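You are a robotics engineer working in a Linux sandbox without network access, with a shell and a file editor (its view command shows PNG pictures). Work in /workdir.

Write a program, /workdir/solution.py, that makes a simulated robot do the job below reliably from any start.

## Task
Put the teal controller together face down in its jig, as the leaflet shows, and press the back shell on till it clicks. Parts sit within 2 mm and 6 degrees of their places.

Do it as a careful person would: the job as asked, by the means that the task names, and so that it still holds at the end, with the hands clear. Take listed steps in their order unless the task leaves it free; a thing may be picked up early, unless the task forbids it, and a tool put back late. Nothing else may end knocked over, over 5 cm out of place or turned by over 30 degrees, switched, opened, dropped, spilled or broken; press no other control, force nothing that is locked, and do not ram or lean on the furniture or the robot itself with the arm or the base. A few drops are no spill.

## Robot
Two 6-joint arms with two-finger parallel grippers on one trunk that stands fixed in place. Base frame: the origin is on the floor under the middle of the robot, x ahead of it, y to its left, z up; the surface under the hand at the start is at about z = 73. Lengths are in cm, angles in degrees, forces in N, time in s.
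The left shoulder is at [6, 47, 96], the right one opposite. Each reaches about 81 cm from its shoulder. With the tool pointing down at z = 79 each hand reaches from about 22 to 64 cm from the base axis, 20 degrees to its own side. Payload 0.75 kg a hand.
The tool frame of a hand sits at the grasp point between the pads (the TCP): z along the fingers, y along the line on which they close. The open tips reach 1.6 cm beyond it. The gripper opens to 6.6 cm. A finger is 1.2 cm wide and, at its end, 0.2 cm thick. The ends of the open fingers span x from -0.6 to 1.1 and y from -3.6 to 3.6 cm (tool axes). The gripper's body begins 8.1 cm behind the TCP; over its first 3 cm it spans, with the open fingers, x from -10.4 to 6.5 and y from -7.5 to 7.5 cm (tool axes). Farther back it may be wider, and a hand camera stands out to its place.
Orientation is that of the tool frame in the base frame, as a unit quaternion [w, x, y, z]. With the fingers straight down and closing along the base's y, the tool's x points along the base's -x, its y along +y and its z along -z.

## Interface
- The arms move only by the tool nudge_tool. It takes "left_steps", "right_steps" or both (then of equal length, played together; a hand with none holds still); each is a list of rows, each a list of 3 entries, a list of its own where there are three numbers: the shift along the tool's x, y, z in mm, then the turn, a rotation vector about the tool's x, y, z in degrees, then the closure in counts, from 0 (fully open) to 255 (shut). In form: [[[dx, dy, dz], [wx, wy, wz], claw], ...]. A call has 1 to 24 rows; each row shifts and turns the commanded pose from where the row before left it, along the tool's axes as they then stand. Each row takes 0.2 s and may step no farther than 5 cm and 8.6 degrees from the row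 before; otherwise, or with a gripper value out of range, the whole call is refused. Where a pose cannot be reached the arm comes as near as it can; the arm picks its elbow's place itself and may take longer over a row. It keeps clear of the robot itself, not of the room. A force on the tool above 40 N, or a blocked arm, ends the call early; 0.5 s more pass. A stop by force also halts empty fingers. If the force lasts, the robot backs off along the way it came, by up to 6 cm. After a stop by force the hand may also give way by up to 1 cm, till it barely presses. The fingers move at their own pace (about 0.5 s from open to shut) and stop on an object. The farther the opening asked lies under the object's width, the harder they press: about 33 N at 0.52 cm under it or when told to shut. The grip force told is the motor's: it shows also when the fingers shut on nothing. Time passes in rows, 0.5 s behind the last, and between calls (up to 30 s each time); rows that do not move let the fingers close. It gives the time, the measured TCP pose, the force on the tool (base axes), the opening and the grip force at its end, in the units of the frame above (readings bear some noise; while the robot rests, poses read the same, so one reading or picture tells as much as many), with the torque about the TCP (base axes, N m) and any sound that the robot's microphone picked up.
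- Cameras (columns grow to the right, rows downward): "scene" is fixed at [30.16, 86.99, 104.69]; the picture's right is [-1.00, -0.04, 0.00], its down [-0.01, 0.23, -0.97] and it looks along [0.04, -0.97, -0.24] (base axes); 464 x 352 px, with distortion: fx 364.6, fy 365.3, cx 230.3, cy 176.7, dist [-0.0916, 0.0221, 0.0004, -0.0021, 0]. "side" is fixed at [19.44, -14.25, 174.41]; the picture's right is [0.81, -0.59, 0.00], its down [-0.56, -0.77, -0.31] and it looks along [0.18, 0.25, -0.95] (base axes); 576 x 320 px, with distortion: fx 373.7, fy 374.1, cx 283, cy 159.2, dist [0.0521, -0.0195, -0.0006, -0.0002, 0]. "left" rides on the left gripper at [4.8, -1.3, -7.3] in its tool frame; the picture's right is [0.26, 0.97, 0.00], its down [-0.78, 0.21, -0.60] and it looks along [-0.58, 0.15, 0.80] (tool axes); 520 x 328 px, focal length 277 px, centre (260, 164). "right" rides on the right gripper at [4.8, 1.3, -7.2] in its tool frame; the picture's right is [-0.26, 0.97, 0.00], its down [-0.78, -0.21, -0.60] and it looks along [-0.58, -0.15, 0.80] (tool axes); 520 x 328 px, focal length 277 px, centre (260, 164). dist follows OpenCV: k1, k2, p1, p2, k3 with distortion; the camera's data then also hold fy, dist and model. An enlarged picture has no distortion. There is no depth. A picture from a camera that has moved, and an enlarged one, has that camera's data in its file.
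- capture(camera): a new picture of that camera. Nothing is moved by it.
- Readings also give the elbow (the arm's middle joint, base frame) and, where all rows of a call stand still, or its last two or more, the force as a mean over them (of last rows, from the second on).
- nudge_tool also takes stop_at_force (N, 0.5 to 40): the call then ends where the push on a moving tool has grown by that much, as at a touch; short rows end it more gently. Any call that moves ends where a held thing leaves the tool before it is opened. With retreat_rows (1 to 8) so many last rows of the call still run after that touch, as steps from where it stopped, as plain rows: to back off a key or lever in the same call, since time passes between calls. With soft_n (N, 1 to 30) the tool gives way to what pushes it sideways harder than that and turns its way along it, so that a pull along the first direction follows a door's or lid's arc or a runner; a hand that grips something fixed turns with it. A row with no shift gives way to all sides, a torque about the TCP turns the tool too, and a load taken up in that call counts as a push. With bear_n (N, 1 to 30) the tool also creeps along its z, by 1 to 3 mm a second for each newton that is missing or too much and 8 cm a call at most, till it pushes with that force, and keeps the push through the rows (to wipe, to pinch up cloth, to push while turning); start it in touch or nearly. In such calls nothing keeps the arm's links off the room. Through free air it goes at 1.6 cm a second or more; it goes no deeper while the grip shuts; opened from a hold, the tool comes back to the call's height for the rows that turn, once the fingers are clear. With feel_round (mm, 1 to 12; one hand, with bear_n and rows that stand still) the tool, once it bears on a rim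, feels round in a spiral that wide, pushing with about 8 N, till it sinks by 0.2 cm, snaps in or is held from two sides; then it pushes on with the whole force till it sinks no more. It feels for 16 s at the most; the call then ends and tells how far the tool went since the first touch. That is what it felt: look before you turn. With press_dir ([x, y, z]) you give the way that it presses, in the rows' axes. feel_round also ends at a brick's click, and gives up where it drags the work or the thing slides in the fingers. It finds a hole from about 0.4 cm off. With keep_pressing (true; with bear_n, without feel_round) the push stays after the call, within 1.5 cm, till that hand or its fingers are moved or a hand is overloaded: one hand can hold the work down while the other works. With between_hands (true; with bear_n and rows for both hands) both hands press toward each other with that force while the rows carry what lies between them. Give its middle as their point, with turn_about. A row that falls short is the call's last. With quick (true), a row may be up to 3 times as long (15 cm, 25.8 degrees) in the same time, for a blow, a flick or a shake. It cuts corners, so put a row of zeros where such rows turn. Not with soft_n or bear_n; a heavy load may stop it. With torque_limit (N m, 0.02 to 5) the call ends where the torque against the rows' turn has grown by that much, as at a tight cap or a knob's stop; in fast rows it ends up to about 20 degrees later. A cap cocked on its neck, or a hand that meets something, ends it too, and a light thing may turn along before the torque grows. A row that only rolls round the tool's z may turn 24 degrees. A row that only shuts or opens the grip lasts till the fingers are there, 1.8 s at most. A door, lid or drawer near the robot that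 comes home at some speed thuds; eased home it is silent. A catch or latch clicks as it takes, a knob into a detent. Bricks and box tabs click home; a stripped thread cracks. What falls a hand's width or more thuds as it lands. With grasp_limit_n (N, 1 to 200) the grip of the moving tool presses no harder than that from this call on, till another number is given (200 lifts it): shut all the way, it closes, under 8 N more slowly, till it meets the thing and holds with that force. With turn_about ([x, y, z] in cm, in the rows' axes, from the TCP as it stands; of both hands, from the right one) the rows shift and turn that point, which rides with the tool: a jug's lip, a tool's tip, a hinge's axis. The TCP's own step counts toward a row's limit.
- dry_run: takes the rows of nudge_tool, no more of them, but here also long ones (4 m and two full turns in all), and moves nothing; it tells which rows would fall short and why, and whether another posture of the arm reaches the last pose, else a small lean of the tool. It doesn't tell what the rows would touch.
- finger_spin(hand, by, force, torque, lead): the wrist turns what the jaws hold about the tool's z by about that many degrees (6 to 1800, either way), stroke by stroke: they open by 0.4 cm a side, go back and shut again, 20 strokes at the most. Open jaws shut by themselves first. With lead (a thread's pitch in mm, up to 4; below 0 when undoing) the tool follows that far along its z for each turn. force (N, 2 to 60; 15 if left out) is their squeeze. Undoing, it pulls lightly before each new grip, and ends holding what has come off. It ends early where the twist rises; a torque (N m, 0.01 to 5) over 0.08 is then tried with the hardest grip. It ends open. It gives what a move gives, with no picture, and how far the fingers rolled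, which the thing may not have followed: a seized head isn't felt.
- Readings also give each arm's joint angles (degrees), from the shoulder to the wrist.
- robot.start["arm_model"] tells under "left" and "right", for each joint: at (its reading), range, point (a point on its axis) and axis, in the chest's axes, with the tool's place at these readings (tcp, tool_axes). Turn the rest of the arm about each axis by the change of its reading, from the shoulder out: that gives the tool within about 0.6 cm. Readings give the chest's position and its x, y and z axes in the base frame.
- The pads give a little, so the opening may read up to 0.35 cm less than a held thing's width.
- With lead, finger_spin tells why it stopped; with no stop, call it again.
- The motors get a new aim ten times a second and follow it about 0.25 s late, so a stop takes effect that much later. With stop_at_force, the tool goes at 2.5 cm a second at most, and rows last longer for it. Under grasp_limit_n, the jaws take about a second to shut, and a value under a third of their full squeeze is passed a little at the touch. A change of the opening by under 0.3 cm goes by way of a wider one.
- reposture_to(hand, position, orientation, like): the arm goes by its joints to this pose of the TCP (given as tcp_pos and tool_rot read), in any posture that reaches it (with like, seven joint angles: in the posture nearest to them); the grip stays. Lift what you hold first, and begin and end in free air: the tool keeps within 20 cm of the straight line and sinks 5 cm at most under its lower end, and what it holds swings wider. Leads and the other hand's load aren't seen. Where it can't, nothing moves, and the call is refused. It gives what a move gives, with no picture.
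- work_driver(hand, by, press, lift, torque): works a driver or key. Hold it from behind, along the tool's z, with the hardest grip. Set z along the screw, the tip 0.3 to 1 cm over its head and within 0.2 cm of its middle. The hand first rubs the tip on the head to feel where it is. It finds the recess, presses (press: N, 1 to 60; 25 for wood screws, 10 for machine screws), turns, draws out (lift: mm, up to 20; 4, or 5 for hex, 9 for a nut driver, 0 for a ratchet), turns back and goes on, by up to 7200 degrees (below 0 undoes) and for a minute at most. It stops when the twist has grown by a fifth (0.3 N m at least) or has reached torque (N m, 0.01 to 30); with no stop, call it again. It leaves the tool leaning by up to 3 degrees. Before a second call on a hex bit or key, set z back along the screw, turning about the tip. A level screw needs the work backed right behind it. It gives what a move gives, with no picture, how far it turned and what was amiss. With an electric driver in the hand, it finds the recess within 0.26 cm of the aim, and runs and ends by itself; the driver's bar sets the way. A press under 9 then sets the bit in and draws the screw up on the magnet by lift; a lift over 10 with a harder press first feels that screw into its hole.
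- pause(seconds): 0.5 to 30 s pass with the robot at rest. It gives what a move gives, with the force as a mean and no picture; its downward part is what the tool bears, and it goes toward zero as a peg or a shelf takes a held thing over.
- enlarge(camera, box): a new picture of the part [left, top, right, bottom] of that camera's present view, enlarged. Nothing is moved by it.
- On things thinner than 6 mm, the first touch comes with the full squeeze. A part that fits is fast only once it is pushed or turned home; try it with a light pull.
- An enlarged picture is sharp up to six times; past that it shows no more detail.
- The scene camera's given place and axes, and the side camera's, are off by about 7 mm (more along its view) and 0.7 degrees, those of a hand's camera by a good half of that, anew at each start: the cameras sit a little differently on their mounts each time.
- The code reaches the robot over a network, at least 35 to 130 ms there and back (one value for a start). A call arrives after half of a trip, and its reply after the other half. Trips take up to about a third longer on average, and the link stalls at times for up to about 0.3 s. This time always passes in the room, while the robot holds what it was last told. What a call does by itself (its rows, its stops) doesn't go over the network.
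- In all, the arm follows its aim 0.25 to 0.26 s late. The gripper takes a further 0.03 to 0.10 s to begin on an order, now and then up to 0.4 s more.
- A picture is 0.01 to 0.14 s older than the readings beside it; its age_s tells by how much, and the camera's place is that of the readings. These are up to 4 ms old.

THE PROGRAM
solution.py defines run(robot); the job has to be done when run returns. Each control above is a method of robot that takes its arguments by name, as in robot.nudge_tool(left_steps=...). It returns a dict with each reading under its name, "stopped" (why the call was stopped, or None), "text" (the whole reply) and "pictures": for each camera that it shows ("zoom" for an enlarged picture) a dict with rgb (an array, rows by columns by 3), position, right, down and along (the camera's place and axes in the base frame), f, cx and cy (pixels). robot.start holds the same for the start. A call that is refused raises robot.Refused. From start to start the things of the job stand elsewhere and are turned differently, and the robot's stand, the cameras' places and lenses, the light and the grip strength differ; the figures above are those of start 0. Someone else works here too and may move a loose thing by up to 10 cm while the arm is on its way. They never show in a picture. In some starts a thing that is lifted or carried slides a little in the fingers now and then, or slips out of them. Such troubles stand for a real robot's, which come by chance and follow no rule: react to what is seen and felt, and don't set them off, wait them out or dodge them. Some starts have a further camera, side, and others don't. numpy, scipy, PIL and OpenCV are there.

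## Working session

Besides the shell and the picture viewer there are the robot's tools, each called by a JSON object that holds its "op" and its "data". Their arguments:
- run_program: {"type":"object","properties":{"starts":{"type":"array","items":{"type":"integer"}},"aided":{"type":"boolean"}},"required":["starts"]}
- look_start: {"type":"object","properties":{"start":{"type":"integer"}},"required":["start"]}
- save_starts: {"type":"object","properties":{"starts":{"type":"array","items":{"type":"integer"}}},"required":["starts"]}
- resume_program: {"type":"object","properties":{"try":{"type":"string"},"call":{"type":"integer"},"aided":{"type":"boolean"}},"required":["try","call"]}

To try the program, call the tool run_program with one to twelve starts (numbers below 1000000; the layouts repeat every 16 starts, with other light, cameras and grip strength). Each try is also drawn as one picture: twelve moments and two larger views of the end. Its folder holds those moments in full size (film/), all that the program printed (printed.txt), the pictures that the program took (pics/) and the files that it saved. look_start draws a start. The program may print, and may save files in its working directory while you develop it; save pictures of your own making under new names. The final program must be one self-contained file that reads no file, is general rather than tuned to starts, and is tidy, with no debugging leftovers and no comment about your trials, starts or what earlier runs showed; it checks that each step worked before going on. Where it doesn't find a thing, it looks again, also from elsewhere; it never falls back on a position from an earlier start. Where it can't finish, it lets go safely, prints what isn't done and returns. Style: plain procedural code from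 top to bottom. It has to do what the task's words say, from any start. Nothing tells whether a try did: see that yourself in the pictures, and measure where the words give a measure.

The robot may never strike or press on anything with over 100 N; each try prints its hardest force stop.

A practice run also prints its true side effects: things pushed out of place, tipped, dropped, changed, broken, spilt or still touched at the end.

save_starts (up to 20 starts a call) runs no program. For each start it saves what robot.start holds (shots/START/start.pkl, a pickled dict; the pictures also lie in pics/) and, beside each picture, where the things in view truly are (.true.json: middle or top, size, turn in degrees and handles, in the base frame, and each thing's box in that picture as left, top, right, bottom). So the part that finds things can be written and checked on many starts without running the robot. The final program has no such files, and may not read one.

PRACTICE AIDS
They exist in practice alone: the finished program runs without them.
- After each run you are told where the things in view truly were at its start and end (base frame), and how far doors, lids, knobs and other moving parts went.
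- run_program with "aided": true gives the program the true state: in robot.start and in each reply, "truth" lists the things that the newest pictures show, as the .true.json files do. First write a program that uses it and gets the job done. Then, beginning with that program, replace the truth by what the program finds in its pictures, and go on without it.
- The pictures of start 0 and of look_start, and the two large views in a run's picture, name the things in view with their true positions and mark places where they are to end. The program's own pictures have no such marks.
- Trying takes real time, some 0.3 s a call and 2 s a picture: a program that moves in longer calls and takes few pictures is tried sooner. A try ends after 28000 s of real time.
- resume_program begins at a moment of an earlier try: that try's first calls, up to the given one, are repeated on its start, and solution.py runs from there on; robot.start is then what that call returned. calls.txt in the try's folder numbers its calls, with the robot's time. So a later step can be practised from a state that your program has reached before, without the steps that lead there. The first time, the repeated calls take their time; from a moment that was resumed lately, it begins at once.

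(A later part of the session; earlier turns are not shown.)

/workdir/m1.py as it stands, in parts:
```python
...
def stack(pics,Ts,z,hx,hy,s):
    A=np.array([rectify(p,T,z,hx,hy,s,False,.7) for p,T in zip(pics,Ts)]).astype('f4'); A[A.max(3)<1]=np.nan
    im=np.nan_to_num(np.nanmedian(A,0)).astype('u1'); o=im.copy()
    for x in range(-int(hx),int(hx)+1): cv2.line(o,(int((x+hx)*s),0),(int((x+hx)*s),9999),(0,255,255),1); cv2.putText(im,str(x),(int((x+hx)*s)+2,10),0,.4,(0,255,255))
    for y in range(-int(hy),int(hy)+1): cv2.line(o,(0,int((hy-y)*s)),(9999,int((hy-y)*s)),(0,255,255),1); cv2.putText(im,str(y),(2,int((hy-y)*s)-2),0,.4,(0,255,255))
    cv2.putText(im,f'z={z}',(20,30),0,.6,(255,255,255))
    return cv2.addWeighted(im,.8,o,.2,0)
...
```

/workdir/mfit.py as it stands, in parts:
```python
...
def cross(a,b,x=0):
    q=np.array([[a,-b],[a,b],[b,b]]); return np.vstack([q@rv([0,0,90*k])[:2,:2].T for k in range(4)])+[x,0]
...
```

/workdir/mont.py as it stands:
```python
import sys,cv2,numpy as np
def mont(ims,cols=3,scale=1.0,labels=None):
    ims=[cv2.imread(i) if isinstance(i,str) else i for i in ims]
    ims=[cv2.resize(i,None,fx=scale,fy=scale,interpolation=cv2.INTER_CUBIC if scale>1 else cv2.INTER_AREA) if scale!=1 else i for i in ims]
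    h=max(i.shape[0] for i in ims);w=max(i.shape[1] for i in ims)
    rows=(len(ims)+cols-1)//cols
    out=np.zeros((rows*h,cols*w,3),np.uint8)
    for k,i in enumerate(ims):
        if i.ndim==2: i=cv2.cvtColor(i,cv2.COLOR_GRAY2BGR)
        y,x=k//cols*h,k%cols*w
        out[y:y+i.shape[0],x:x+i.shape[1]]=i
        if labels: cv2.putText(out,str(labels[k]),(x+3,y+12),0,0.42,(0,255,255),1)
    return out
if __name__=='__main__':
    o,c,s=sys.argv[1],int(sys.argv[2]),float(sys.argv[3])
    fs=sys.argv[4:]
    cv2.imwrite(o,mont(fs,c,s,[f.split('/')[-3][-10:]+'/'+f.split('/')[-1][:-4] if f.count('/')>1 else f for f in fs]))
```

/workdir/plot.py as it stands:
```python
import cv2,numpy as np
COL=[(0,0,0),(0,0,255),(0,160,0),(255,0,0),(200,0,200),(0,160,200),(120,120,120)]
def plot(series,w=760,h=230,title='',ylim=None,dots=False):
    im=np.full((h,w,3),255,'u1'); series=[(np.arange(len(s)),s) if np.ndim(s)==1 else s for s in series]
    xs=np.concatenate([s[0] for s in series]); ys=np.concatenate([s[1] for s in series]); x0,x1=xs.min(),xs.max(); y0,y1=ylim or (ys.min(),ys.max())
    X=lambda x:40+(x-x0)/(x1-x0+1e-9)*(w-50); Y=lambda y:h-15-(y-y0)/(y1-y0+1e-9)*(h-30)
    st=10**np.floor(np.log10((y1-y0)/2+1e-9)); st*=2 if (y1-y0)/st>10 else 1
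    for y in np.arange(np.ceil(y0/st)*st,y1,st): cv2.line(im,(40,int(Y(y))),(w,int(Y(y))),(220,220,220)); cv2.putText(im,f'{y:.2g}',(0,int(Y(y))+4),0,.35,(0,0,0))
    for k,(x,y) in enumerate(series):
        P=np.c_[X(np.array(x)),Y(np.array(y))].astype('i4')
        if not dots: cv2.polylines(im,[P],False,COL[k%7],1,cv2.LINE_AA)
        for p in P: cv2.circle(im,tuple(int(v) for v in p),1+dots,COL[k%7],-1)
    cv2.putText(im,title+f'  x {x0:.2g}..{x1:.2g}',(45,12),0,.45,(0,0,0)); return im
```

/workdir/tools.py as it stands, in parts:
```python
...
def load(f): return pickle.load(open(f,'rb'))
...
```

View /workdir/v/a.png

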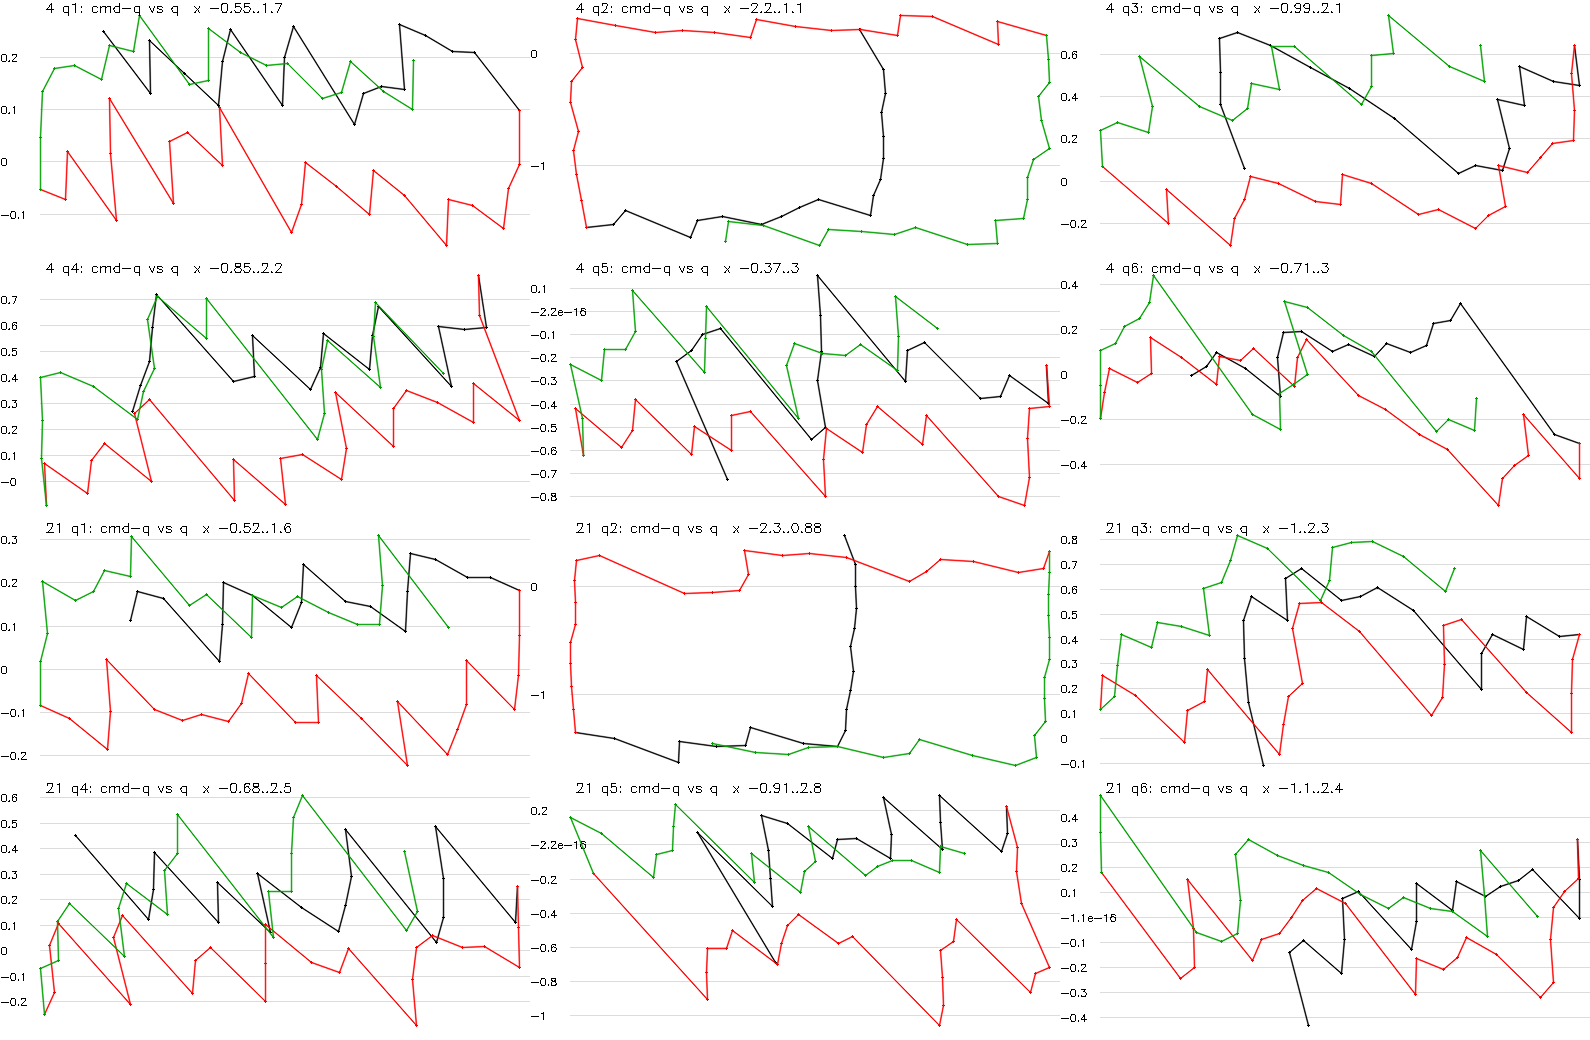

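```bash
mkdir -p /workdir/src && cd /workdir && cat > src/a_motion.py <<'E'
import itertools

import cv2
import numpy as np

inv, norm = np.linalg.inv, np.linalg.norm
HANDS = ("left", "right")
RAD = np.pi / 180


# ---------------------------------------------------------------- geometry

def turn(v):
    """Rotation matrix of a rotation vector in degrees."""
    return cv2.Rodrigues(np.array(v, float) * RAD)[0]


def turn_of(R):
    """Rotation vector, in degrees, of a rotation matrix."""
    s = np.array([R[2, 1] - R[1, 2], R[0, 2] - R[2, 0], R[1, 0] - R[0, 1]]) / 2
    c = (np.trace(R) - 1) / 2
    if c < -0.99:
        return cv2.Rodrigues(np.ascontiguousarray(R))[0].ravel() / RAD
    return s * np.arctan2(norm(s), c) / (norm(s) + 1e-15) / RAD


def pose(p=(0, 0, 0), v=(0, 0, 0)):
    T = np.eye(4)
    T[:3, :3], T[:3, 3] = turn(v), p
    return T


def flat(x, y, z, yaw=0):
    return pose((x, y, z), (0, 0, yaw))


def twist(T):
    return np.r_[T[:3, 3], turn_of(T[:3, :3])]


def apply(T, P):
    return np.asarray(P, float) @ T[:3, :3].T + T[:3, 3]


def raised(T, dz):
    return pose((0, 0, dz)) @ T


def yaw_of(T):
    return np.arctan2(T[1, 0], T[0, 0]) / RAD


def tilt_of(T):
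    return np.arccos(np.clip(T[2, 2], -1, 1)) / RAD


def wrap(a, period=360):
    return (a + period / 2) % period - period / 2


def skew(v):
    return np.array([[0, -v[2], v[1]], [v[2], 0, -v[0]], [-v[1], v[0], 0]])


def adjoint(T):
    """Carries a small motion (cm, degrees) from the frame T to its parent frame."""
    R = T[:3, :3]
    return np.block([[R, skew(T[:3, 3]) @ R * RAD], [np.zeros((3, 3)), R]])


# ---------------------------------------------------------------- the arms

SHOULDER = {"left": np.array([6, 47, 96.]), "right": np.array([6, -47, 96.])}
SIGN = {"left": np.array([-1, 1, 1, -1, 1, -1.]), "right": np.ones(6)}
LOW = np.array([-120, -80, 12, -120, 12, -170.])
HIGH = np.array([120, 67, 172, 120, 122, 170.])
UPPER_ARM, FOREARM, HAND = np.array([5.955, 0, 30]), 30.0, 19.975
TOOL_AXES = np.array([[0, 0, 1.], [0, 1, 0], [-1, 0, 0]])
FULL_OPEN = 6.6
DRAG = np.array([.11, .82, .27, .2, .2, .12])      # how far a sliding joint trails its command
JUMP = np.array([.09, .12, .17, .14, .14, .18])    # scatter of where a joint comes to rest

ARM = {}


def chain(hand, q):
    """Tool pose at joint angles q, with each joint's axis and a point on it."""
    a = SIGN[hand] * q
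    R0 = turn([0, 0, a[0]])
    R1 = R0 @ turn([0, a[1], 0])
    R2 = R1 @ turn([0, a[2] - 90, 0])
    R3 = R2 @ turn([a[3], 0, 0])
    R4 = R3 @ turn([0, a[4], 0])
    R5 = R4 @ turn([a[5], 0, 0])
    elbow = SHOULDER[hand] + R1 @ UPPER_ARM
    wrist = elbow + R2[:, 0] * FOREARM
    T = np.eye(4)
    T[:3, :3], T[:3, 3] = R5 @ TOOL_AXES, wrist + R5[:, 0] * HAND
    axes = np.array([R0[:, 2], R1[:, 1], R2[:, 1], R3[:, 0], R4[:, 1], R5[:, 0]]) * SIGN[hand][:, None]
    return T, axes, np.array([SHOULDER[hand]] * 2 + [elbow] + [wrist] * 3)


def jacobian(hand, q, point):
    """Motion (cm, degrees) of a point of the hand per degree of each joint."""
    _, axes, on = chain(hand, q)
    return np.vstack([np.cross(axes, point - on).T * RAD, axes.T])


def base_error(hand, cal):
    return pose(SHOULDER[hand] + cal[6:9], cal[9:12]) @ pose(-SHOULDER[hand])


def tool_at(hand, q=None):
    """Calibrated tool pose at the readings q (the present ones if left out)."""
    arm = ARM[hand]
    return base_error(hand, arm["cal"]) @ chain(hand, (arm["q"] if q is None else q) + arm["cal"][:6])[0]


def joints_for(hand, T):
    """Readings at which the tool has the pose(s) T; NaN where they are out of reach."""
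    cal = ARM[hand]["cal"]
    T = inv(base_error(hand, cal)) @ T
    w = T[..., :3, 3] - HAND * T[..., :3, 2] - SHOULDER[hand]
    d, upper = norm(w, axis=-1), norm(UPPER_ARM)
    swing, rise = np.arctan2(w[..., 1], w[..., 0]), np.arcsin(w[..., 2] / d)
    with np.errstate(invalid="ignore"):
        up = np.arccos((upper ** 2 + d ** 2 - FOREARM ** 2) / (2 * upper * d))
        dip = np.arccos((FOREARM ** 2 + d ** 2 - upper ** 2) / (2 * FOREARM * d)) - rise
    q2 = np.pi / 2 - rise - up - np.arctan2(UPPER_ARM[0], UPPER_ARM[2])
    cs, ss, cd, sd = np.cos(swing), np.sin(swing), np.cos(dip), np.sin(dip)
    fore = np.stack([np.stack(r, -1) for r in ((cd * cs, cd * ss, -sd), (-ss, cs, 0 * cs), (sd * cs, sd * ss, cd))], -2)
    M = fore @ T[..., :3, :3] @ TOOL_AXES.T
    q = np.stack([swing, q2, np.pi / 2 - q2 + dip, np.arctan2(M[..., 1, 0], -M[..., 2, 0]),
                  np.arccos(np.clip(M[..., 0, 0], -1, 1)), np.arctan2(M[..., 0, 1], M[..., 0, 2])], -1)
    return SIGN[hand] * q / RAD - cal[:6]


def read_pose(reply, hand):
    w, *v = reply[hand + "_tool_rot"]
    return pose(reply[hand + "_tcp_pos"], np.array(v) / norm(v) * 2 * np.arctan2(norm(v), w) / RAD)


def take_readings(reply):
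    """Blends the rounded joint, elbow and tool readings into finer joint angles."""
    for hand in HANDS:
        q = np.delete(np.array(reply[hand + "_joint angles"], float), 2)
        T, _, on = chain(hand, q)
        read = read_pose(reply, hand)
        J, elbow = jacobian(hand, q, T[:3, 3]), jacobian(hand, q, on[2])[:3] * [1, 1, 0, 0, 0, 0]
        A = np.vstack([np.eye(6) / .03, J[:3] / .008, J[3:] / .04, elbow / .03])
        b = np.r_[np.zeros(6), (read[:3, 3] - T[:3, 3]) / .008, turn_of(read[:3, :3] @ T[:3, :3].T) / .04,
                  (reply[hand + "_elbow"] - on[2]) / .03]
        ARM[hand].update(q=q + np.linalg.lstsq(A, b, rcond=None)[0], opening=reply[hand + "_opening"],
                         force=np.array(reply[hand + "_ft_force"]))


def set_up_arms(robot):
    for hand in HANDS:
        ARM[hand] = dict(cal=np.zeros(18), claw=0, sent=read_pose(robot.start, hand),
                         sag=np.array([0, -.55, .2, 0, -.2, 0.]))
    take_readings(robot.start)
    for arm in ARM.values():
        arm["aim"] = arm["q"].copy()


def send(robot, hand, aims, claw=None, **options):
    """Commands a row of joint aims. Returns the reply of the last call."""
    arm = ARM[hand]
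    arm["claw"] = arm["claw"] if claw is None else claw
    for first in range(0, len(aims), 24):
        rows = []
        for aim in aims[first:first + 24]:
            T = chain(hand, aim)[0]
            step = twist(inv(arm["sent"]) @ T)
            rows.append([(step[:3] * 10).tolist(), step[3:].tolist(), int(arm["claw"])])
            arm["sent"], arm["aim"] = T, np.array(aim)
        reply = robot.nudge_tool(**{hand + "_steps": rows}, **options)
        take_readings(reply)
        if reply["stopped"]:
            arm["sent"], arm["aim"] = read_pose(reply, hand), arm["q"].copy()
            break
    return reply


def spaced(hand, aims, pace):
    """Fills a path of joint aims up so that no row is longer than pace (cm)."""
    out, last = [], ARM[hand]["aim"]
    for aim in aims:
        span = aim - last
        step = abs(jacobian(hand, last + span / 2, chain(hand, last + span / 2)[0][:3, 3]) @ span)
        count = int(max(norm(step[:3]) / pace, norm(step[3:]) / 7, abs(span).max() / 7)) + 1
        out += [last + span * k / count for k in range(1, count + 1)]
        last = aim
    return out


def slide(robot, hand, change, pace=3.0, **options):
    """Moves the joints by change; those with no change are left stuck in their friction."""
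    arm = ARM[hand]
    before, way = arm["q"].copy(), np.sign(change)
    taut = before + arm["sag"] + way * DRAG
    path = [taut, taut + change] if abs(change).max() > 1.2 else [taut + change]
    reply = send(robot, hand, spaced(hand, path, pace), **options)
    moved = (arm["q"] - before) * way
    seen = arm["aim"] - arm["q"] - way * DRAG
    slid = (moved > .1) & (not reply["stopped"])
    arm["sag"] = np.where(slid, arm["sag"] + .4 * np.clip(seen - arm["sag"], -.6, .6), arm["sag"] + way * .06)
    return reply


def settle(robot, hand, target, within, point=(0, 0, 0), along=None, tries=12):
    """Brings a point of the tool to where it lies in the pose target.

    within: the tolerances sideways and in height (cm), in tilt and in yaw (degrees).
    along: sideways errors are reckoned from the line through the target in this direction.
    """
    arm = ARM[hand]
    W = np.diag(1 / np.array(within)[[0, 0, 1, 2, 2, 3]])
    if along is not None:
        W[:2, 2] = -along[:2] / along[2] / within[0]
    for attempt in range(tries + 1):
        T = tool_at(hand)
        miss = W @ np.r_[apply(target, point) - apply(T, point), turn_of(target[:3, :3] @ T[:3, :3].T)]
        worst = max(norm(miss[:2]), abs(miss[2]), norm(miss[3:5]), abs(miss[5]))
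        if worst < 1 or attempt == tries:
            return worst < 1, attempt
        J = W @ jacobian(hand, arm["q"] + arm["cal"][:6], apply(inv(base_error(hand, arm["cal"])) @ T, point))
        best = (np.inf, None)
        for used in itertools.product((0, 1), repeat=6):
            if any(used):
                A = J * used
                change = np.linalg.solve(A.T @ A + np.eye(6) * .02, A.T @ miss)
                cost = ((miss - A @ change) ** 2).sum() + ((A * JUMP) ** 2).sum() * .5 + change @ change * .02
                best = min(best, (cost, change), key=lambda b: b[0])
        slide(robot, hand, best[1])
E
cat > solution.py <<'E'
import sys,time,pickle; sys.path.insert(0,'/workdir')
exec(open('/workdir/src/a_motion.py').read())
np.set_printoptions(precision=2,suppress=True,linewidth=200)
def hold(p,yaw,lean): return flat(*p,yaw)@pose(v=(0,180,0))@pose(v=(0,lean,0))
def run(robot):
    set_up_arms(robot); rng=np.random.default_rng(0); log=[]
    h='left'; send(robot,h,spaced(h,[joints_for(h,hold((28,40,102),0,0))],4))
    h='right'; A=ARM[h]
    for k in range(14):
        P=np.array([49,-6,80.])+rng.uniform(-3,3,3)*[1,1,0]; T=hold(P,-110+rng.uniform(-10,10),rng.uniform(22,30))
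        q=joints_for(h,raised(T,5))
        if k==0: print(q,T[:3,2],T[:3,0])
        send(robot,h,spaced(h,[q+A['sag']],3.5))
        slide(robot,h,joints_for(h,raised(T,.6))-A['q']); e0=tool_at(h)[:3,3]-P
        al=jacobian(h,A['q'],P)[:3,1]; al=al/al[2]
        ok,n=settle(robot,h,pose(al*.4)@T,(.03,.25,1.5,1.5),along=al,tries=20)
        e=tool_at(h)[:3,3]-P; e1=e-al*e[2]; q0=A['q'].copy(); j=jacobian(h,A['q'],P)[2,1]
        slide(robot,h,np.array([0,(-.3-e[2])/j,0,0,0,0])); e2=tool_at(h)[:3,3]-P; q1=A['q'].copy()
        take_readings(robot.pause(seconds=2)); e3=tool_at(h)[:3,3]-P
        print(ok,n,e0,e1[:2],round(e[2],2),'after',(e2-al*e2[2])[:2],round(e2[2],2),q1-q0,'wait',e3-e2,'sag',A['sag'])
E
```

```text
(no output)
```

{"op": "run_program", "data": {"starts": [4,37,53], "aided": true}}

```text
start 4: the program ran to its end; ended at 159 s after 152 calls; force stops 0; side effects: none; picture: runs/010_start4/film.png
truly, at the start (base frame, cm): controller jig middle [47.0, -6.0, 74.5], turned -90.0 degrees; front shell middle [44.0, 8.9, 74.5], turned 4.0 degrees; orange pad button middle [38.2, 25.4, 74.2], turned -31.0 degrees; white pad button middle [31.8, 26.8, 74.2], turned -180.0 degrees; purple pad button middle [28.7, -3.7, 74.2], turned -15.0 degrees; yellow pad button middle [34.7, 18.2, 74.2], turned -51.0 degrees; direction key middle [32.6, 10.1, 74.2], turned -94.0 degrees; rubber key sheet middle [35.5, -4.0, 74.7], turned -94.0 degrees; main board middle [52.5, -25.5, 74.8], turned -97.0 degrees; pouch battery middle [46.8, -38.3, 74.0], turned -2.0 degrees; vibration motor middle [51.3, -36.6, 74.1], turned 57.0 degrees; back shell middle [30.6, -26.0, 74.5], turned 124.0 degrees; project mat middle [43.0, -6.0, 73.7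], turned -90.0 degrees; controller leaflet middle [69.6, -0.2, 86.3], turned -90.0 degrees
truly, at the end (base frame, cm): controller jig middle [47.0, -6.0, 74.5], turned -90.0 degrees; front shell middle [44.0, 8.9, 74.5], turned 4.0 degrees; orange pad button middle [38.2, 25.4, 74.2], turned -31.0 degrees; white pad button middle [31.8, 26.8, 74.2], turned -180.0 degrees; purple pad button middle [28.7, -3.7, 74.2], turned -15.0 degrees; yellow pad button middle [34.7, 18.2, 74.2], turned -51.0 degrees; direction key middle [32.6, 10.1, 74.2], turned -94.0 degrees; rubber key sheet middle [35.5, -4.0, 74.7], turned -94.0 degrees; main board middle [52.5, -25.5, 74.8], turned -97.0 degrees; pouch battery middle [46.8, -38.3, 74.0], turned -2.0 degrees; vibration motor middle [51.3, -36.6, 74.1], turned 57.0 degrees; back shell middle [30.6, -26.0, 74.5], turned 124.0 degrees; project mat middle [43.0, -6.0, 73.7], turned -90.0 degrees; controller leaflet middle [69.6, -0.2, 86.3], turned -90.0 degrees; orange t-shirt middle [73.6, -41.7, 76.2], its own corners (two of the hem, then the upper outer ends) [[74.0, -49.6, 73.1], [73.2, -42.4, 73.1], [83.4, -36.8, 73.1], [65.9, -47.2, 73.1]], the middle of its top edge [75.8, -33.3, 73.5], 20% lying open
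   147.57] [ 0.24  0.41 -0.88] [0.43 0.76 0.48]
True 6 [ 0.08 -0.04  0.69] [-0.    0.01] 0.44 after [-0.03 -0.01] -0.09 [ 0.    0.47  0.08 -0.02 -0.02  0.09] wait [-0.02 -0.02 -0.12] sag [ 0.06 -0.57  0.42  0.24 -0.19 -0.22]
False 20 [-0.29 -0.31  0.3 ] [ 0.01 -0.  ] 0.4 after [0.02 0.04] -0.21 [-0.    0.62 -0.03  0.22 -0.1  -0.09] wait [-0.05 -0.03 -0.13] sag [ 0.12 -0.65  0.36  0.58 -0.3  -0.18]
True 4 [-0.16  0.18  0.63] [0.01 0.  ] 0.31 after [-0.01  0.1 ] -0.15 [-0.01  0.49  0.    0.59 -0.12 -0.61] wait [-0.04 -0.04 -0.1 ] sag [ 0.06 -0.68  0.39  0.22 -0.33 -0.07]
True 7 [0.02 0.03 0.61] [0.   0.02] 0.41 after [-0.01  0.05] 0.04 [ 0.05  0.34  0.02 -0.09 -0.08  0.18] wait [-0.06 -0.06 -0.13] sag [ 0.03 -0.53  0.39  0.46 -0.3  -0.14]
True 11 [-0.02  0.02  0.65] [-0.01  0.02] 0.35 after [-0.02  0.04] -0.21 [ 0.01  0.59 -0.01  0.07 -0.02 -0.14] wait [-0.03 -0.03 -0.05] sag [-0.03 -0.67  0.38  0.23 -0.2  -0.01]
True 3 [ 0.04 -0.19  0.62] [ 0.03 -0.  ] 0.29 after [ 0.03 -0.  ] -0.32 [-0.01  0.58 -0.    0.05 -0.01 -0.13] wait [-0.01 -0.01 -0.04] sag [ 0.03 -0.77  0.24  0.09 -0.17  0.31]
True 12 [0.05 0.   0.82] [-0.01  0.01] 0.46 after [0.   0.04] -0.2 [-0.05  0.59  0.19  0.44 -0.29 -0.66] wait [-0.02 -0.04 -0.09] sag [-0.03 -0.61  0.26  0.3  -0.34 -0.14]
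True 11 [ 0.11 -0.03  0.62] [-0.02  0.02] 0.3 after [ 0.03 -0.01] -0.46 [-0.02  0.71  0.09 -0.09 -0.2   0.23] wait [-0.01 -0.02 -0.1 ] sag [ 0.03 -0.58  0.39  0.22 -0.39  0.06]
True 8 [-0.09 -0.15  0.49] [0.02 0.02] 0.42 after [0.   0.01] -0.36 [ 0.    0.73  0.06  0.   -0.01  0.01] wait [-0.02 -0.02 -0.07] sag [ 0.09 -0.5   0.22  0.14  0.06  0.01]
True 2 [-0.11 -0.09  0.59] [ 0.03 -0.01] 0.27 after [ 0.03 -0.08] -0.21 [-0.02  0.37  0.17 -0.14 -0.11  0.08] wait [-0.04  0.   -0.07] sag [ 0.15 -0.52  0.25  0.12 -0.24  0.04]
True 1 [ 0.   -0.    0.55] [ 0.01 -0.  ] 0.26 after [0.05 0.01] -0.35 [-0.01  0.6   0.03  0.01 -0.18  0.14] wait [-0.04 -0.01 -0.05] sag [ 0.21 -0.62  0.34  0.15 -0.25  0.06]
True 1 [-0.05 -0.    0.68] [-0.    0.01] 0.23 after [-0.02 -0.02] -0.28 [ 0.    0.43  0.17 -0.01 -0.15  0.  ] wait [-0.02 -0.01 -0.04] sag [ 0.17 -0.57  0.27  0.26 -0.17  0.01]
True 1 [-0.22 -0.01  0.57] [-0.01  0.  ] 0.5 after [0.01 0.01] -0.29 [ 0.01  0.76  0.06  0.01 -0.15 -0.08] wait [-0.02 -0.03 -0.06] sag [ 0.11 -0.43  0.09  0.15 -0.15  0.03]
True 8 [-0.12 -0.09  0.55] [0.01 0.02] 0.38 after [0.01 0.01] -0.55 [-0.01  0.89  0.02 -0.01 -0.01  0.01] wait [ 0.    0.   -0.04] sag [ 0.17 -0.42 -0.15 -0.15 -0.01  0.34]

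start 37: the program ran to its end; ended at 224 s after 219 calls; force stops 0; side effects: none; picture: runs/010_start37/film.png
truly, at the start (base frame, cm): controller jig middle [47.0, -6.0, 74.5], turned -90.0 degrees; front shell middle [53.9, 21.8, 74.5], turned 165.0 degrees; orange pad button middle [32.7, 19.4, 74.2], turned 132.0 degrees; white pad button middle [27.2, 4.1, 74.2], turned 15.0 degrees; purple pad button middle [36.7, 28.3, 74.2], turned -26.0 degrees; yellow pad button middle [41.8, 19.1, 74.2], turned 15.0 degrees; direction key middle [55.5, -7.8, 74.2], turned -166.0 degrees; rubber key sheet middle [35.5, -4.0, 74.7], turned -94.0 degrees; main board middle [52.5, -25.5, 74.8], turned -97.0 degrees; pouch battery middle [30.9, 9.1, 74.0], turned -125.0 degrees; vibration motor middle [44.7, -20.4, 74.1], turned -146.0 degrees; back shell middle [32.9, -33.5, 74.5], turned -108.0 degrees; project mat middle [43.0, -6.0, 73.7], turned -90.0 degrees; controller leaflet middle [70.1, -10.0, 86.3], turned -91.0 degrees
truly, at the end (base frame, cm): controller jig middle [47.0, -6.0, 74.5], turned -90.0 degrees; front shell middle [53.9, 21.8, 74.5], turned 165.0 degrees; orange pad button middle [32.7, 19.4, 74.2], turned 132.0 degrees; white pad button middle [27.2, 4.1, 74.2], turned 15.0 degrees; purple pad button middle [36.7, 28.3, 74.2], turned -26.0 degrees; yellow pad button middle [41.8, 19.1, 74.2], turned 15.0 degrees; direction key middle [54.1, -13.7, 74.2], turned -178.0 degrees; rubber key sheet middle [35.5, -4.0, 74.7], turned -94.0 degrees; main board middle [52.5, -25.5, 74.8], turned -97.0 degrees; pouch battery middle [30.9, 9.1, 74.0], turned -125.0 degrees; vibration motor middle [44.7, -20.4, 74.1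], turned -146.0 degrees; back shell middle [32.9, -33.5, 74.5], turned -108.0 degrees; project mat middle [43.0, -6.0, 73.7], turned -90.0 degrees; controller leaflet middle [70.1, -10.0, 86.3], turned -91.0 degrees; project mat middle [69.5, -2.0, 48.2], turned -90.0 degrees; orange t-shirt middle [73.6, -41.7, 76.2], its own corners (two of the hem, then the upper outer ends) [[74.0, -49.6, 73.1], [73.2, -42.4, 73.1], [83.4, -36.8, 73.1], [65.9, -47.2, 73.1]], the middle of its top edge [75.8, -33.3, 73.5], 20% lying open
  147.57] [ 0.24  0.41 -0.88] [0.43 0.76 0.48]
False 20 [-0.17 -0.02  0.63] [ 0.   -0.09] 0.33 after [ 0.05 -0.03] -0.18 [ 0.02  0.51  0.09  0.26 -0.42 -0.03] wait [-0.04 -0.03 -0.18] sag [-0.01 -0.37 -0.04 -0.23 -0.19  0.43]
True 2 [0.11 0.15 0.38] [ 0.02 -0.02] 0.32 after [0.03 0.08] -0.31 [-0.01  0.76 -0.31  0.27  0.21 -0.3 ] wait [ 0.02 -0.   -0.02] sag [-0.03 -0.8   0.2  -0.15 -0.34  0.13]
True 3 [0.03 0.28 1.06] [0.02 0.02] 0.47 after [-0.02  0.02] -0.06 [ 0.02  0.5   0.03  0.    0.05 -0.02] wait [-0.03 -0.05 -0.11] sag [-0.09 -0.4   0.3  -0.26 -0.13  0.  ]
True 2 [-0.06 -0.21  0.5 ] [-0.   -0.02] 0.33 after [ 0.01 -0.04] -0.56 [-0.03  0.86 -0.    0.02  0.03 -0.09] wait [-0.05  0.   -0.07] sag [-0.03 -0.48  0.22 -0.23 -0.19 -0.02]
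False 20 [-0.06  0.1   0.5 ] [-0.1  -0.02] 0.44 after [-0.11 -0.01] -0.07 [ 0.01  0.53 -0.01 -0.03  0.01 -0.23] wait [ 0.01 -0.03 -0.09] sag [-0.09 -0.67  0.31 -0.28 -0.34  0.05]
False 20 [ 0.18 -0.33  0.76] [-0.06  0.03] 0.53 after [0.1  0.06] -0.5 [-0.03  1.04 -0.06 -0.06 -0.38  0.36] wait [-0.05  0.06 -0.07] sag [-0.03 -0.55  0.26  0.05 -0.59 -0.04]
True 9 [0.24 0.05 0.68] [0.03 0.01] 0.37 after [0.06 0.01] -0.1 [-0.    0.34  0.28  0.14 -0.44 -0.36] wait [-0.04 -0.03 -0.1 ] sag [ 0.03 -0.53  0.42 -0.19 -0.56 -0.06]
False 20 [ 0.24 -0.29  0.73] [ 0.03 -0.03] 0.28 after [-0.02 -0.11] -0.37 [-0.    0.51  0.21 -0.14 -0.01  0.17] wait [-0.06  0.04 -0.04] sag [ 0.09 -0.56  0.41 -0.28 -0.4  -0.  ]
True 2 [-0.08 -0.01  0.75] [-0.01  0.03] 0.28 after [-0.05  0.  ] -0.54 [ 0.02  0.78 -0.02 -0.1   0.19 -0.  ] wait [ 0.01 -0.   -0.01] sag [ 0.03 -0.52  0.29 -0.46 -0.38  0.14]
False 20 [-0.27 -0.15  0.42] [-0.04  0.03] 0.42 after [-0.02  0.05] -0.69 [-0.01  1.12 -0.14 -0.01  0.12  0.06] wait [0.05 0.02 0.  ] sag [-0.03 -0.58  0.06 -0.19 -0.31  0.05]
True 8 [0.05 0.06 0.61] [-0.01  0.  ] 0.31 after [-0.02  0.08] -0.4 [-0.01  0.72 -0.    0.42 -0.1  -0.47] wait [-0.02 -0.07 -0.14] sag [-0.03 -0.47  0.01 -0.27 -0.32  0.11]
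True 14 [0.02 0.28 0.74] [0.03 0.01] 0.3 after [ 0.01 -0.  ] -0.83 [-0.    1.15 -0.08 -0.04  0.17 -0.23] wait [ 0.05  0.02 -0.  ] sag [-0.14 -0.63  0.25 -0.38 -0.31  0.15]
False 20 [ 0.16 -0.02  0.79] [0.02 0.03] 0.47 after [-0.01  0.04] -0.36 [-0.    0.82  0.    0.08  0.06 -0.21] wait [-0.02 -0.05 -0.14] sag [-0.14 -0.49  0.33 -0.32 -0.45 -0.03]
True 2 [-0.   -0.06  0.64] [0.01 0.01] 0.35 after [ 0.04 -0.02] -0.33 [ 0.01  0.65  0.03 -0.17 -0.08  0.05] wait [-0.03 -0.03 -0.11] sag [-0.2  -0.44  0.26 -0.28 -0.47 -0.06]

start 53: the program ran to its end; ended at 223 s after 223 calls; force stops 0; side effects: none; picture: runs/010_start53/film.png
truly, at the start (base frame, cm): controller jig middle [47.0, -6.0, 74.5], turned -90.0 degrees; front shell middle [53.9, 21.8, 74.5], turned 165.0 degrees; orange pad button middle [32.7, 19.4, 74.2], turned 132.0 degrees; white pad button middle [27.2, 4.1, 74.2], turned 15.0 degrees; purple pad button middle [36.7, 28.3, 74.2], turned -26.0 degrees; yellow pad button middle [41.8, 19.1, 74.2], turned 15.0 degrees; direction key middle [55.5, -7.8, 74.2], turned -166.0 degrees; rubber key sheet middle [35.5, -4.0, 74.7], turned -94.0 degrees; main board middle [52.5, -25.5, 74.8], turned -97.0 degrees; pouch battery middle [30.9, 9.1, 74.0], turned -125.0 degrees; vibration motor middle [44.7, -20.4, 74.1], turned -146.0 degrees; back shell middle [32.9, -33.5, 74.5], turned -108.0 degrees; project mat middle [43.0, -6.0, 73.7], turned -90.0 degrees; controller leaflet middle [70.1, -10.0, 86.3], turned -91.0 degrees; orange t-shirt middle [73.6, -41.7, 76.2], its own corners (two of the hem, then the upper outer ends) [[74.0, -49.6, 73.1], [73.2, -42.4, 73.1], [83.4, -36.8, 73.1], [65.9, -47.2, 73.1]], the middle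 of its top edge [75.8, -33.3, 73.5], 20% lying open
truly, at the end (base frame, cm): controller jig middle [47.0, -6.0, 74.5], turned -90.0 degrees; front shell middle [53.9, 21.8, 74.5], turned 165.0 degrees; orange pad button middle [32.7, 19.4, 74.2], turned 132.0 degrees; white pad button middle [27.2, 4.1, 74.2], turned 15.0 degrees; purple pad button middle [36.7, 28.3, 74.2], turned -26.0 degrees; yellow pad button middle [41.8, 19.1, 74.2], turned 15.0 degrees; direction key middle [55.5, -7.8, 74.2], turned -166.0 degrees; rubber key sheet middle [35.5, -4.0, 74.7], turned -94.0 degrees; main board middle [52.5, -25.5, 74.8], turned -97.0 degrees; pouch battery middle [30.9, 9.1, 74.0], turned -125.0 degrees; vibration motor middle [44.7, -20.4, 74.1], turned -146.0 degrees; back shell middle [32.9, -33.5, 74.5], turned -108.0 degrees; project mat middle [43.0, -6.0, 73.7], turned -90.0 degrees; controller leaflet middle [70.1, -10.0, 86.3], turned -91.0 degrees; project mat middle [69.5, -2.0, 48.2], turned -90.0 degrees; orange t-shirt middle [73.6, -41.7, 76.2], its own corners (two of the hem, then the upper outer ends) [[74.0, -49.6, 73.1], [73.2, -42.4, 73.1], [83.4, -36.8, 73.1], [65.9, -47.2, 73.1]], the middle of its top edge [75.8, -33.3, 73.5], 20% lying open
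18  16.6   38.   147.57] [ 0.24  0.41 -0.88] [0.43 0.76 0.48]
False 20 [0.09 0.08 0.78] [ 0.04 -0.05] 0.36 after [ 0.06 -0.06] -0.06 [ 0.03  0.41 -0.03 -0.22 -0.01 -0.02] wait [-0.01 -0.03 -0.08] sag [-0.03 -0.55  0.26  0.34 -0.28 -0.26]
False 20 [ 0.08 -0.05  0.95] [0.03 0.03] 0.32 after [0.06 0.02] -0.09 [-0.    0.37  0.02 -0.06 -0.1  -0.18] wait [-0.06 -0.03 -0.14] sag [-0.04 -0.43  0.2   0.26 -0.36 -0.19]
True 16 [0.06 0.04 0.59] [-0.01 -0.  ] 0.4 after [-0.02 -0.04] -0.18 [-0.05  0.56 -0.03  0.03  0.19 -0.15] wait [-0.   -0.03 -0.04] sag [-0.1  -0.54  0.25  0.24 -0.15 -0.08]
True 10 [ 0.16 -0.11  0.44] [-0.02 -0.02] 0.43 after [-0.04 -0.09] 0.17 [-0.03  0.15  0.2   0.03 -0.05 -0.19] wait [-0.02 -0.07 -0.15] sag [-0.04 -0.51  0.29  0.35 -0.12 -0.06]
True 10 [ 0.06 -0.05  0.6 ] [ 0.03 -0.  ] 0.47 after [0.12 0.03] -0.23 [ 0.    0.74  0.01  0.03 -0.31 -0.1 ] wait [-0.04 -0.04 -0.14] sag [ 0.01 -0.52  0.27  0.3  -0.24 -0.04]
True 19 [-0.03 -0.16  0.39] [-0.03  0.  ] 0.39 after [0.01 0.13] -0.46 [-0.01  0.96 -0.21  0.41 -0.09 -0.3 ] wait [0.04 0.02 0.01] sag [ 0.02 -0.65  0.03  0.58 -0.42 -0.21]
True 17 [0.34 0.1  0.74] [-0.    0.01] 0.48 after [ 0.03 -0.01] -0.28 [-0.01  0.72  0.01 -0.13 -0.04 -0.03] wait [ 0.01 -0.01 -0.05] sag [ 0.08 -0.56  0.04  0.26 -0.23 -0.32]
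True 9 [-0.01  0.16  0.73] [0.   0.03] 0.5 after [0.03 0.04] -0.36 [-0.    0.86 -0.02 -0.02 -0.05  0.07] wait [-0.   -0.01 -0.07] sag [ 0.02 -0.44 -0.13  0.35 -0.09  0.1 ]
False 20 [0.1  0.23 0.87] [ 0.04 -0.06] 0.35 after [0.08 0.02] -0.3 [-0.01  0.7  -0.07  0.29 -0.17 -0.11] wait [ 0.    0.01 -0.  ] sag [-0.04 -0.73  0.11  0.52 -0.23 -0.05]
True 5 [0.16 0.26 0.84] [-0.01  0.03] 0.49 after [0.05 0.08] -0.39 [-0.02  0.92 -0.08  0.19 -0.17 -0.11] wait [-0.02 -0.04 -0.07] sag [-0.09 -0.78  0.27  0.55 -0.23 -0.14]
True 2 [0.37 0.13 0.86] [0.   0.02] 0.4 after [ 0.02 -0.01] -0.05 [ 0.05  0.41 -0.   -0.39  0.01  0.33] wait [-0.03  0.03 -0.05] sag [-0.03 -0.8   0.51  0.44 -0.3  -0.35]
True 2 [-0.04 -0.04  0.62] [ 0.01 -0.02] 0.41 after [-0.06 -0.06] -0.41 [-0.03  0.78  0.01  0.12  0.28 -0.38] wait [ 0.03 -0.02 -0.01] sag [-0.09 -0.74  0.4   0.54 -0.12 -0.23]
True 2 [-0.04 -0.05  0.68] [-0.   -0.02] 0.6 after [ 0.01 -0.05] -0.17 [-0.03  0.76  0.01 -0.04  0.03 -0.13] wait [-0.04 -0.03 -0.06] sag [-0.06 -0.51  0.36  0.44 -0.07 -0.23]
True 14 [0.04 0.13 0.48] [-0. -0.] 0.44 after [ 0.01 -0.02] -0.21 [ 0.01  0.55  0.18 -0.05 -0.24 -0.01] wait [-0.05 -0.02 -0.15] sag [-0.04 -0.73  0.59  0.26 -0.14 -0.03]
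```

```bash
cd /workdir && cat > solution.py <<'E'
import sys,time,pickle; sys.path.insert(0,'/workdir')
exec(open('/workdir/src/a_motion.py').read())
def hold(p,yaw,lean): return flat(*p,yaw)@pose(v=(0,180,0))@pose(v=(0,lean,0))
def run(robot):
    set_up_arms(robot); rng=np.random.default_rng(0); log=[]
    h='left'; send(robot,h,spaced(h,[joints_for(h,hold((28,40,102),0,0))],4))
    h='right'; A=ARM[h]; T=hold((49,-6,80.),-110,26); q=joints_for(h,T)
    send(robot,h,spaced(h,[joints_for(h,raised(T,6)),q],3.5))
    def rec(t,r): take_readings(r); log.append((t,r['time_s'],A['aim']-q,A['q']-q,ARM['left']['q'].copy(),r[h+'_ft_force'],r[h+'_wrist_torque']))
    for k in range(30): rec('pause',robot.pause(seconds=.7))
    for k in range(30): rec('zero',send(robot,h,[q]))
    for k in range(30): rec('tiny',send(robot,h,[q+np.array([0,.01*(-1)**k,0,0,0,0])]))
    for k in range(30): rec('q2',send(robot,h,[q+np.array([0,.4*(-1)**k,0,0,0,0])]))
    for k in range(30): rec('q2big',send(robot,h,[q+np.array([0,1.2*(-1)**k,0,0,0,0])]))
    for k in range(30): rec('q6',send(robot,h,[q+np.array([0,0,0,0,0,2*(-1)**k])]))
    pickle.dump(log,open('log.pkl','wb'))
E
cat > /tmp/l.py <<'E'
import sys; sys.path.insert(0,'/workdir')
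from tools import *
from plot import plot
Ls=[load(f) for f in sorted(glob.glob('/workdir/runs/011_*/log.pkl'))]
cv2.imwrite('/workdir/v/a.png',mont([plot([np.array([l[3][j] for l in L]) for L in Ls]+[np.array([l[4][j]-L[0][4][j] for l in L]) for L in Ls[:1]],title=f'q{j+1}',h=300,w=800,ylim=(-1,1.2)) for j in range(6)],2))
E
```

```text
(no output)
```

{"op": "run_program", "data": {"starts": [4,53], "aided": true}}

```text
start 4: the program ran to its end; ended at 162 s after 182 calls; force stops 0; side effects: none; picture: runs/011_start4/film.png
truly, at the start (base frame, cm): controller jig middle [47.0, -6.0, 74.5], turned -90.0 degrees; front shell middle [44.0, 8.9, 74.5], turned 4.0 degrees; orange pad button middle [38.2, 25.4, 74.2], turned -31.0 degrees; white pad button middle [31.8, 26.8, 74.2], turned -180.0 degrees; purple pad button middle [28.7, -3.7, 74.2], turned -15.0 degrees; yellow pad button middle [34.7, 18.2, 74.2], turned -51.0 degrees; direction key middle [32.6, 10.1, 74.2], turned -94.0 degrees; rubber key sheet middle [35.5, -4.0, 74.7], turned -94.0 degrees; main board middle [52.5, -25.5, 74.8], turned -97.0 degrees; pouch battery middle [46.8, -38.3, 74.0], turned -2.0 degrees; vibration motor middle [51.3, -36.6, 74.1], turned 57.0 degrees; back shell middle [30.6, -26.0, 74.5], turned 124.0 degrees; project mat middle [43.0, -6.0, 73.7], turned -90.0 degrees; controller leaflet middle [69.6, -0.2, 86.3], turned -90.0 degrees
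truly, at the end (base frame, cm): controller jig middle [47.0, -6.0, 74.5], turned -90.0 degrees; front shell middle [44.0, 8.9, 74.5], turned 4.0 degrees; orange pad button middle [38.2, 25.4, 74.2], turned -31.0 degrees; white pad button middle [31.8, 26.8, 74.2], turned -180.0 degrees; purple pad button middle [28.7, -3.7, 74.2], turned -15.0 degrees; yellow pad button middle [34.7, 18.2, 74.2], turned -51.0 degrees; direction key middle [32.6, 10.1, 74.2], turned -94.0 degrees; rubber key sheet middle [35.5, -4.0, 74.7], turned -94.0 degrees; main board middle [52.5, -25.5, 74.8], turned -97.0 degrees; vibration motor middle [51.3, -36.6, 74.1], turned 57.0 degrees; back shell middle [30.6, -26.0, 74.5], turned 124.0 degrees; project mat middle [43.0, -6.0, 73.7], turned -90.0 degrees; controller leaflet middle [69.6, -0.2, 86.3], turned -90.0 degrees; orange t-shirt middle [73.6, -41.7, 76.2], its own corners (two of the hem, then the upper outer ends) [[74.0, -49.6, 73.1], [73.2, -42.4, 73.1], [83.4, -36.8, 73.1], [65.9, -47.2, 73.1]], the middle of its top edge [75.8, -33.3, 73.5], 20% lying open

start 53: the program ran to its end; ended at 167 s after 182 calls; force stops 0; side effects: none; picture: runs/011_start53/film.png
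truly, at the start (base frame, cm): controller jig middle [47.0, -6.0, 74.5], turned -90.0 degrees; front shell middle [53.9, 21.8, 74.5], turned 165.0 degrees; orange pad button middle [32.7, 19.4, 74.2], turned 132.0 degrees; white pad button middle [27.2, 4.1, 74.2], turned 15.0 degrees; purple pad button middle [36.7, 28.3, 74.2], turned -26.0 degrees; yellow pad button middle [41.8, 19.1, 74.2], turned 15.0 degrees; direction key middle [55.5, -7.8, 74.2], turned -166.0 degrees; rubber key sheet middle [35.5, -4.0, 74.7], turned -94.0 degrees; main board middle [52.5, -25.5, 74.8], turned -97.0 degrees; pouch battery middle [30.9, 9.1, 74.0], turned -125.0 degrees; vibration motor middle [44.7, -20.4, 74.1], turned -146.0 degrees; back shell middle [32.9, -33.5, 74.5], turned -108.0 degrees; project mat middle [43.0, -6.0, 73.7], turned -90.0 degrees; controller leaflet middle [70.1, -10.0, 86.3], turned -91.0 degrees; orange t-shirt middle [73.6, -41.7, 76.2], its own corners (two of the hem, then the upper outer ends) [[74.0, -49.6, 73.1], [73.2, -42.4, 73.1], [83.4, -36.8, 73.1], [65.9, -47.2, 73.1]], the middle of its top edge [75.8, -33.3, 73.5], 20% lying open
truly, at the end (base frame, cm): controller jig middle [47.0, -6.0, 74.5], turned -90.0 degrees; front shell middle [53.9, 21.8, 74.5], turned 165.0 degrees; orange pad button middle [32.7, 19.4, 74.2], turned 132.0 degrees; white pad button middle [27.2, 4.1, 74.2], turned 15.0 degrees; purple pad button middle [36.7, 28.3, 74.2], turned -26.0 degrees; yellow pad button middle [41.8, 19.1, 74.2], turned 15.0 degrees; direction key middle [55.5, -7.8, 74.2], turned -166.0 degrees; rubber key sheet middle [35.5, -4.0, 74.7], turned -94.0 degrees; main board middle [52.5, -25.5, 74.8], turned -97.0 degrees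; pouch battery middle [30.9, 9.1, 74.0], turned -125.0 degrees; vibration motor middle [44.7, -20.4, 74.1], turned -146.0 degrees; back shell middle [32.9, -33.5, 74.5], turned -108.0 degrees; project mat middle [43.0, -6.0, 73.7], turned -90.0 degrees; controller leaflet middle [70.1, -10.0, 86.3], turned -91.0 degrees; project mat middle [69.5, -2.0, 48.2], turned -90.0 degrees; orange t-shirt middle [73.6, -41.7, 76.2], its own corners (two of the hem, then the upper outer ends) [[74.0, -49.6, 73.1], [73.2, -42.4, 73.1], [83.4, -36.8, 73.1], [65.9, -47.2, 73.1]], the middle of its top edge [75.8, -33.3, 73.5], 20% lying open
```

```bash
cd /workdir && python3 /tmp/l.py
```

```text
(no output)
```

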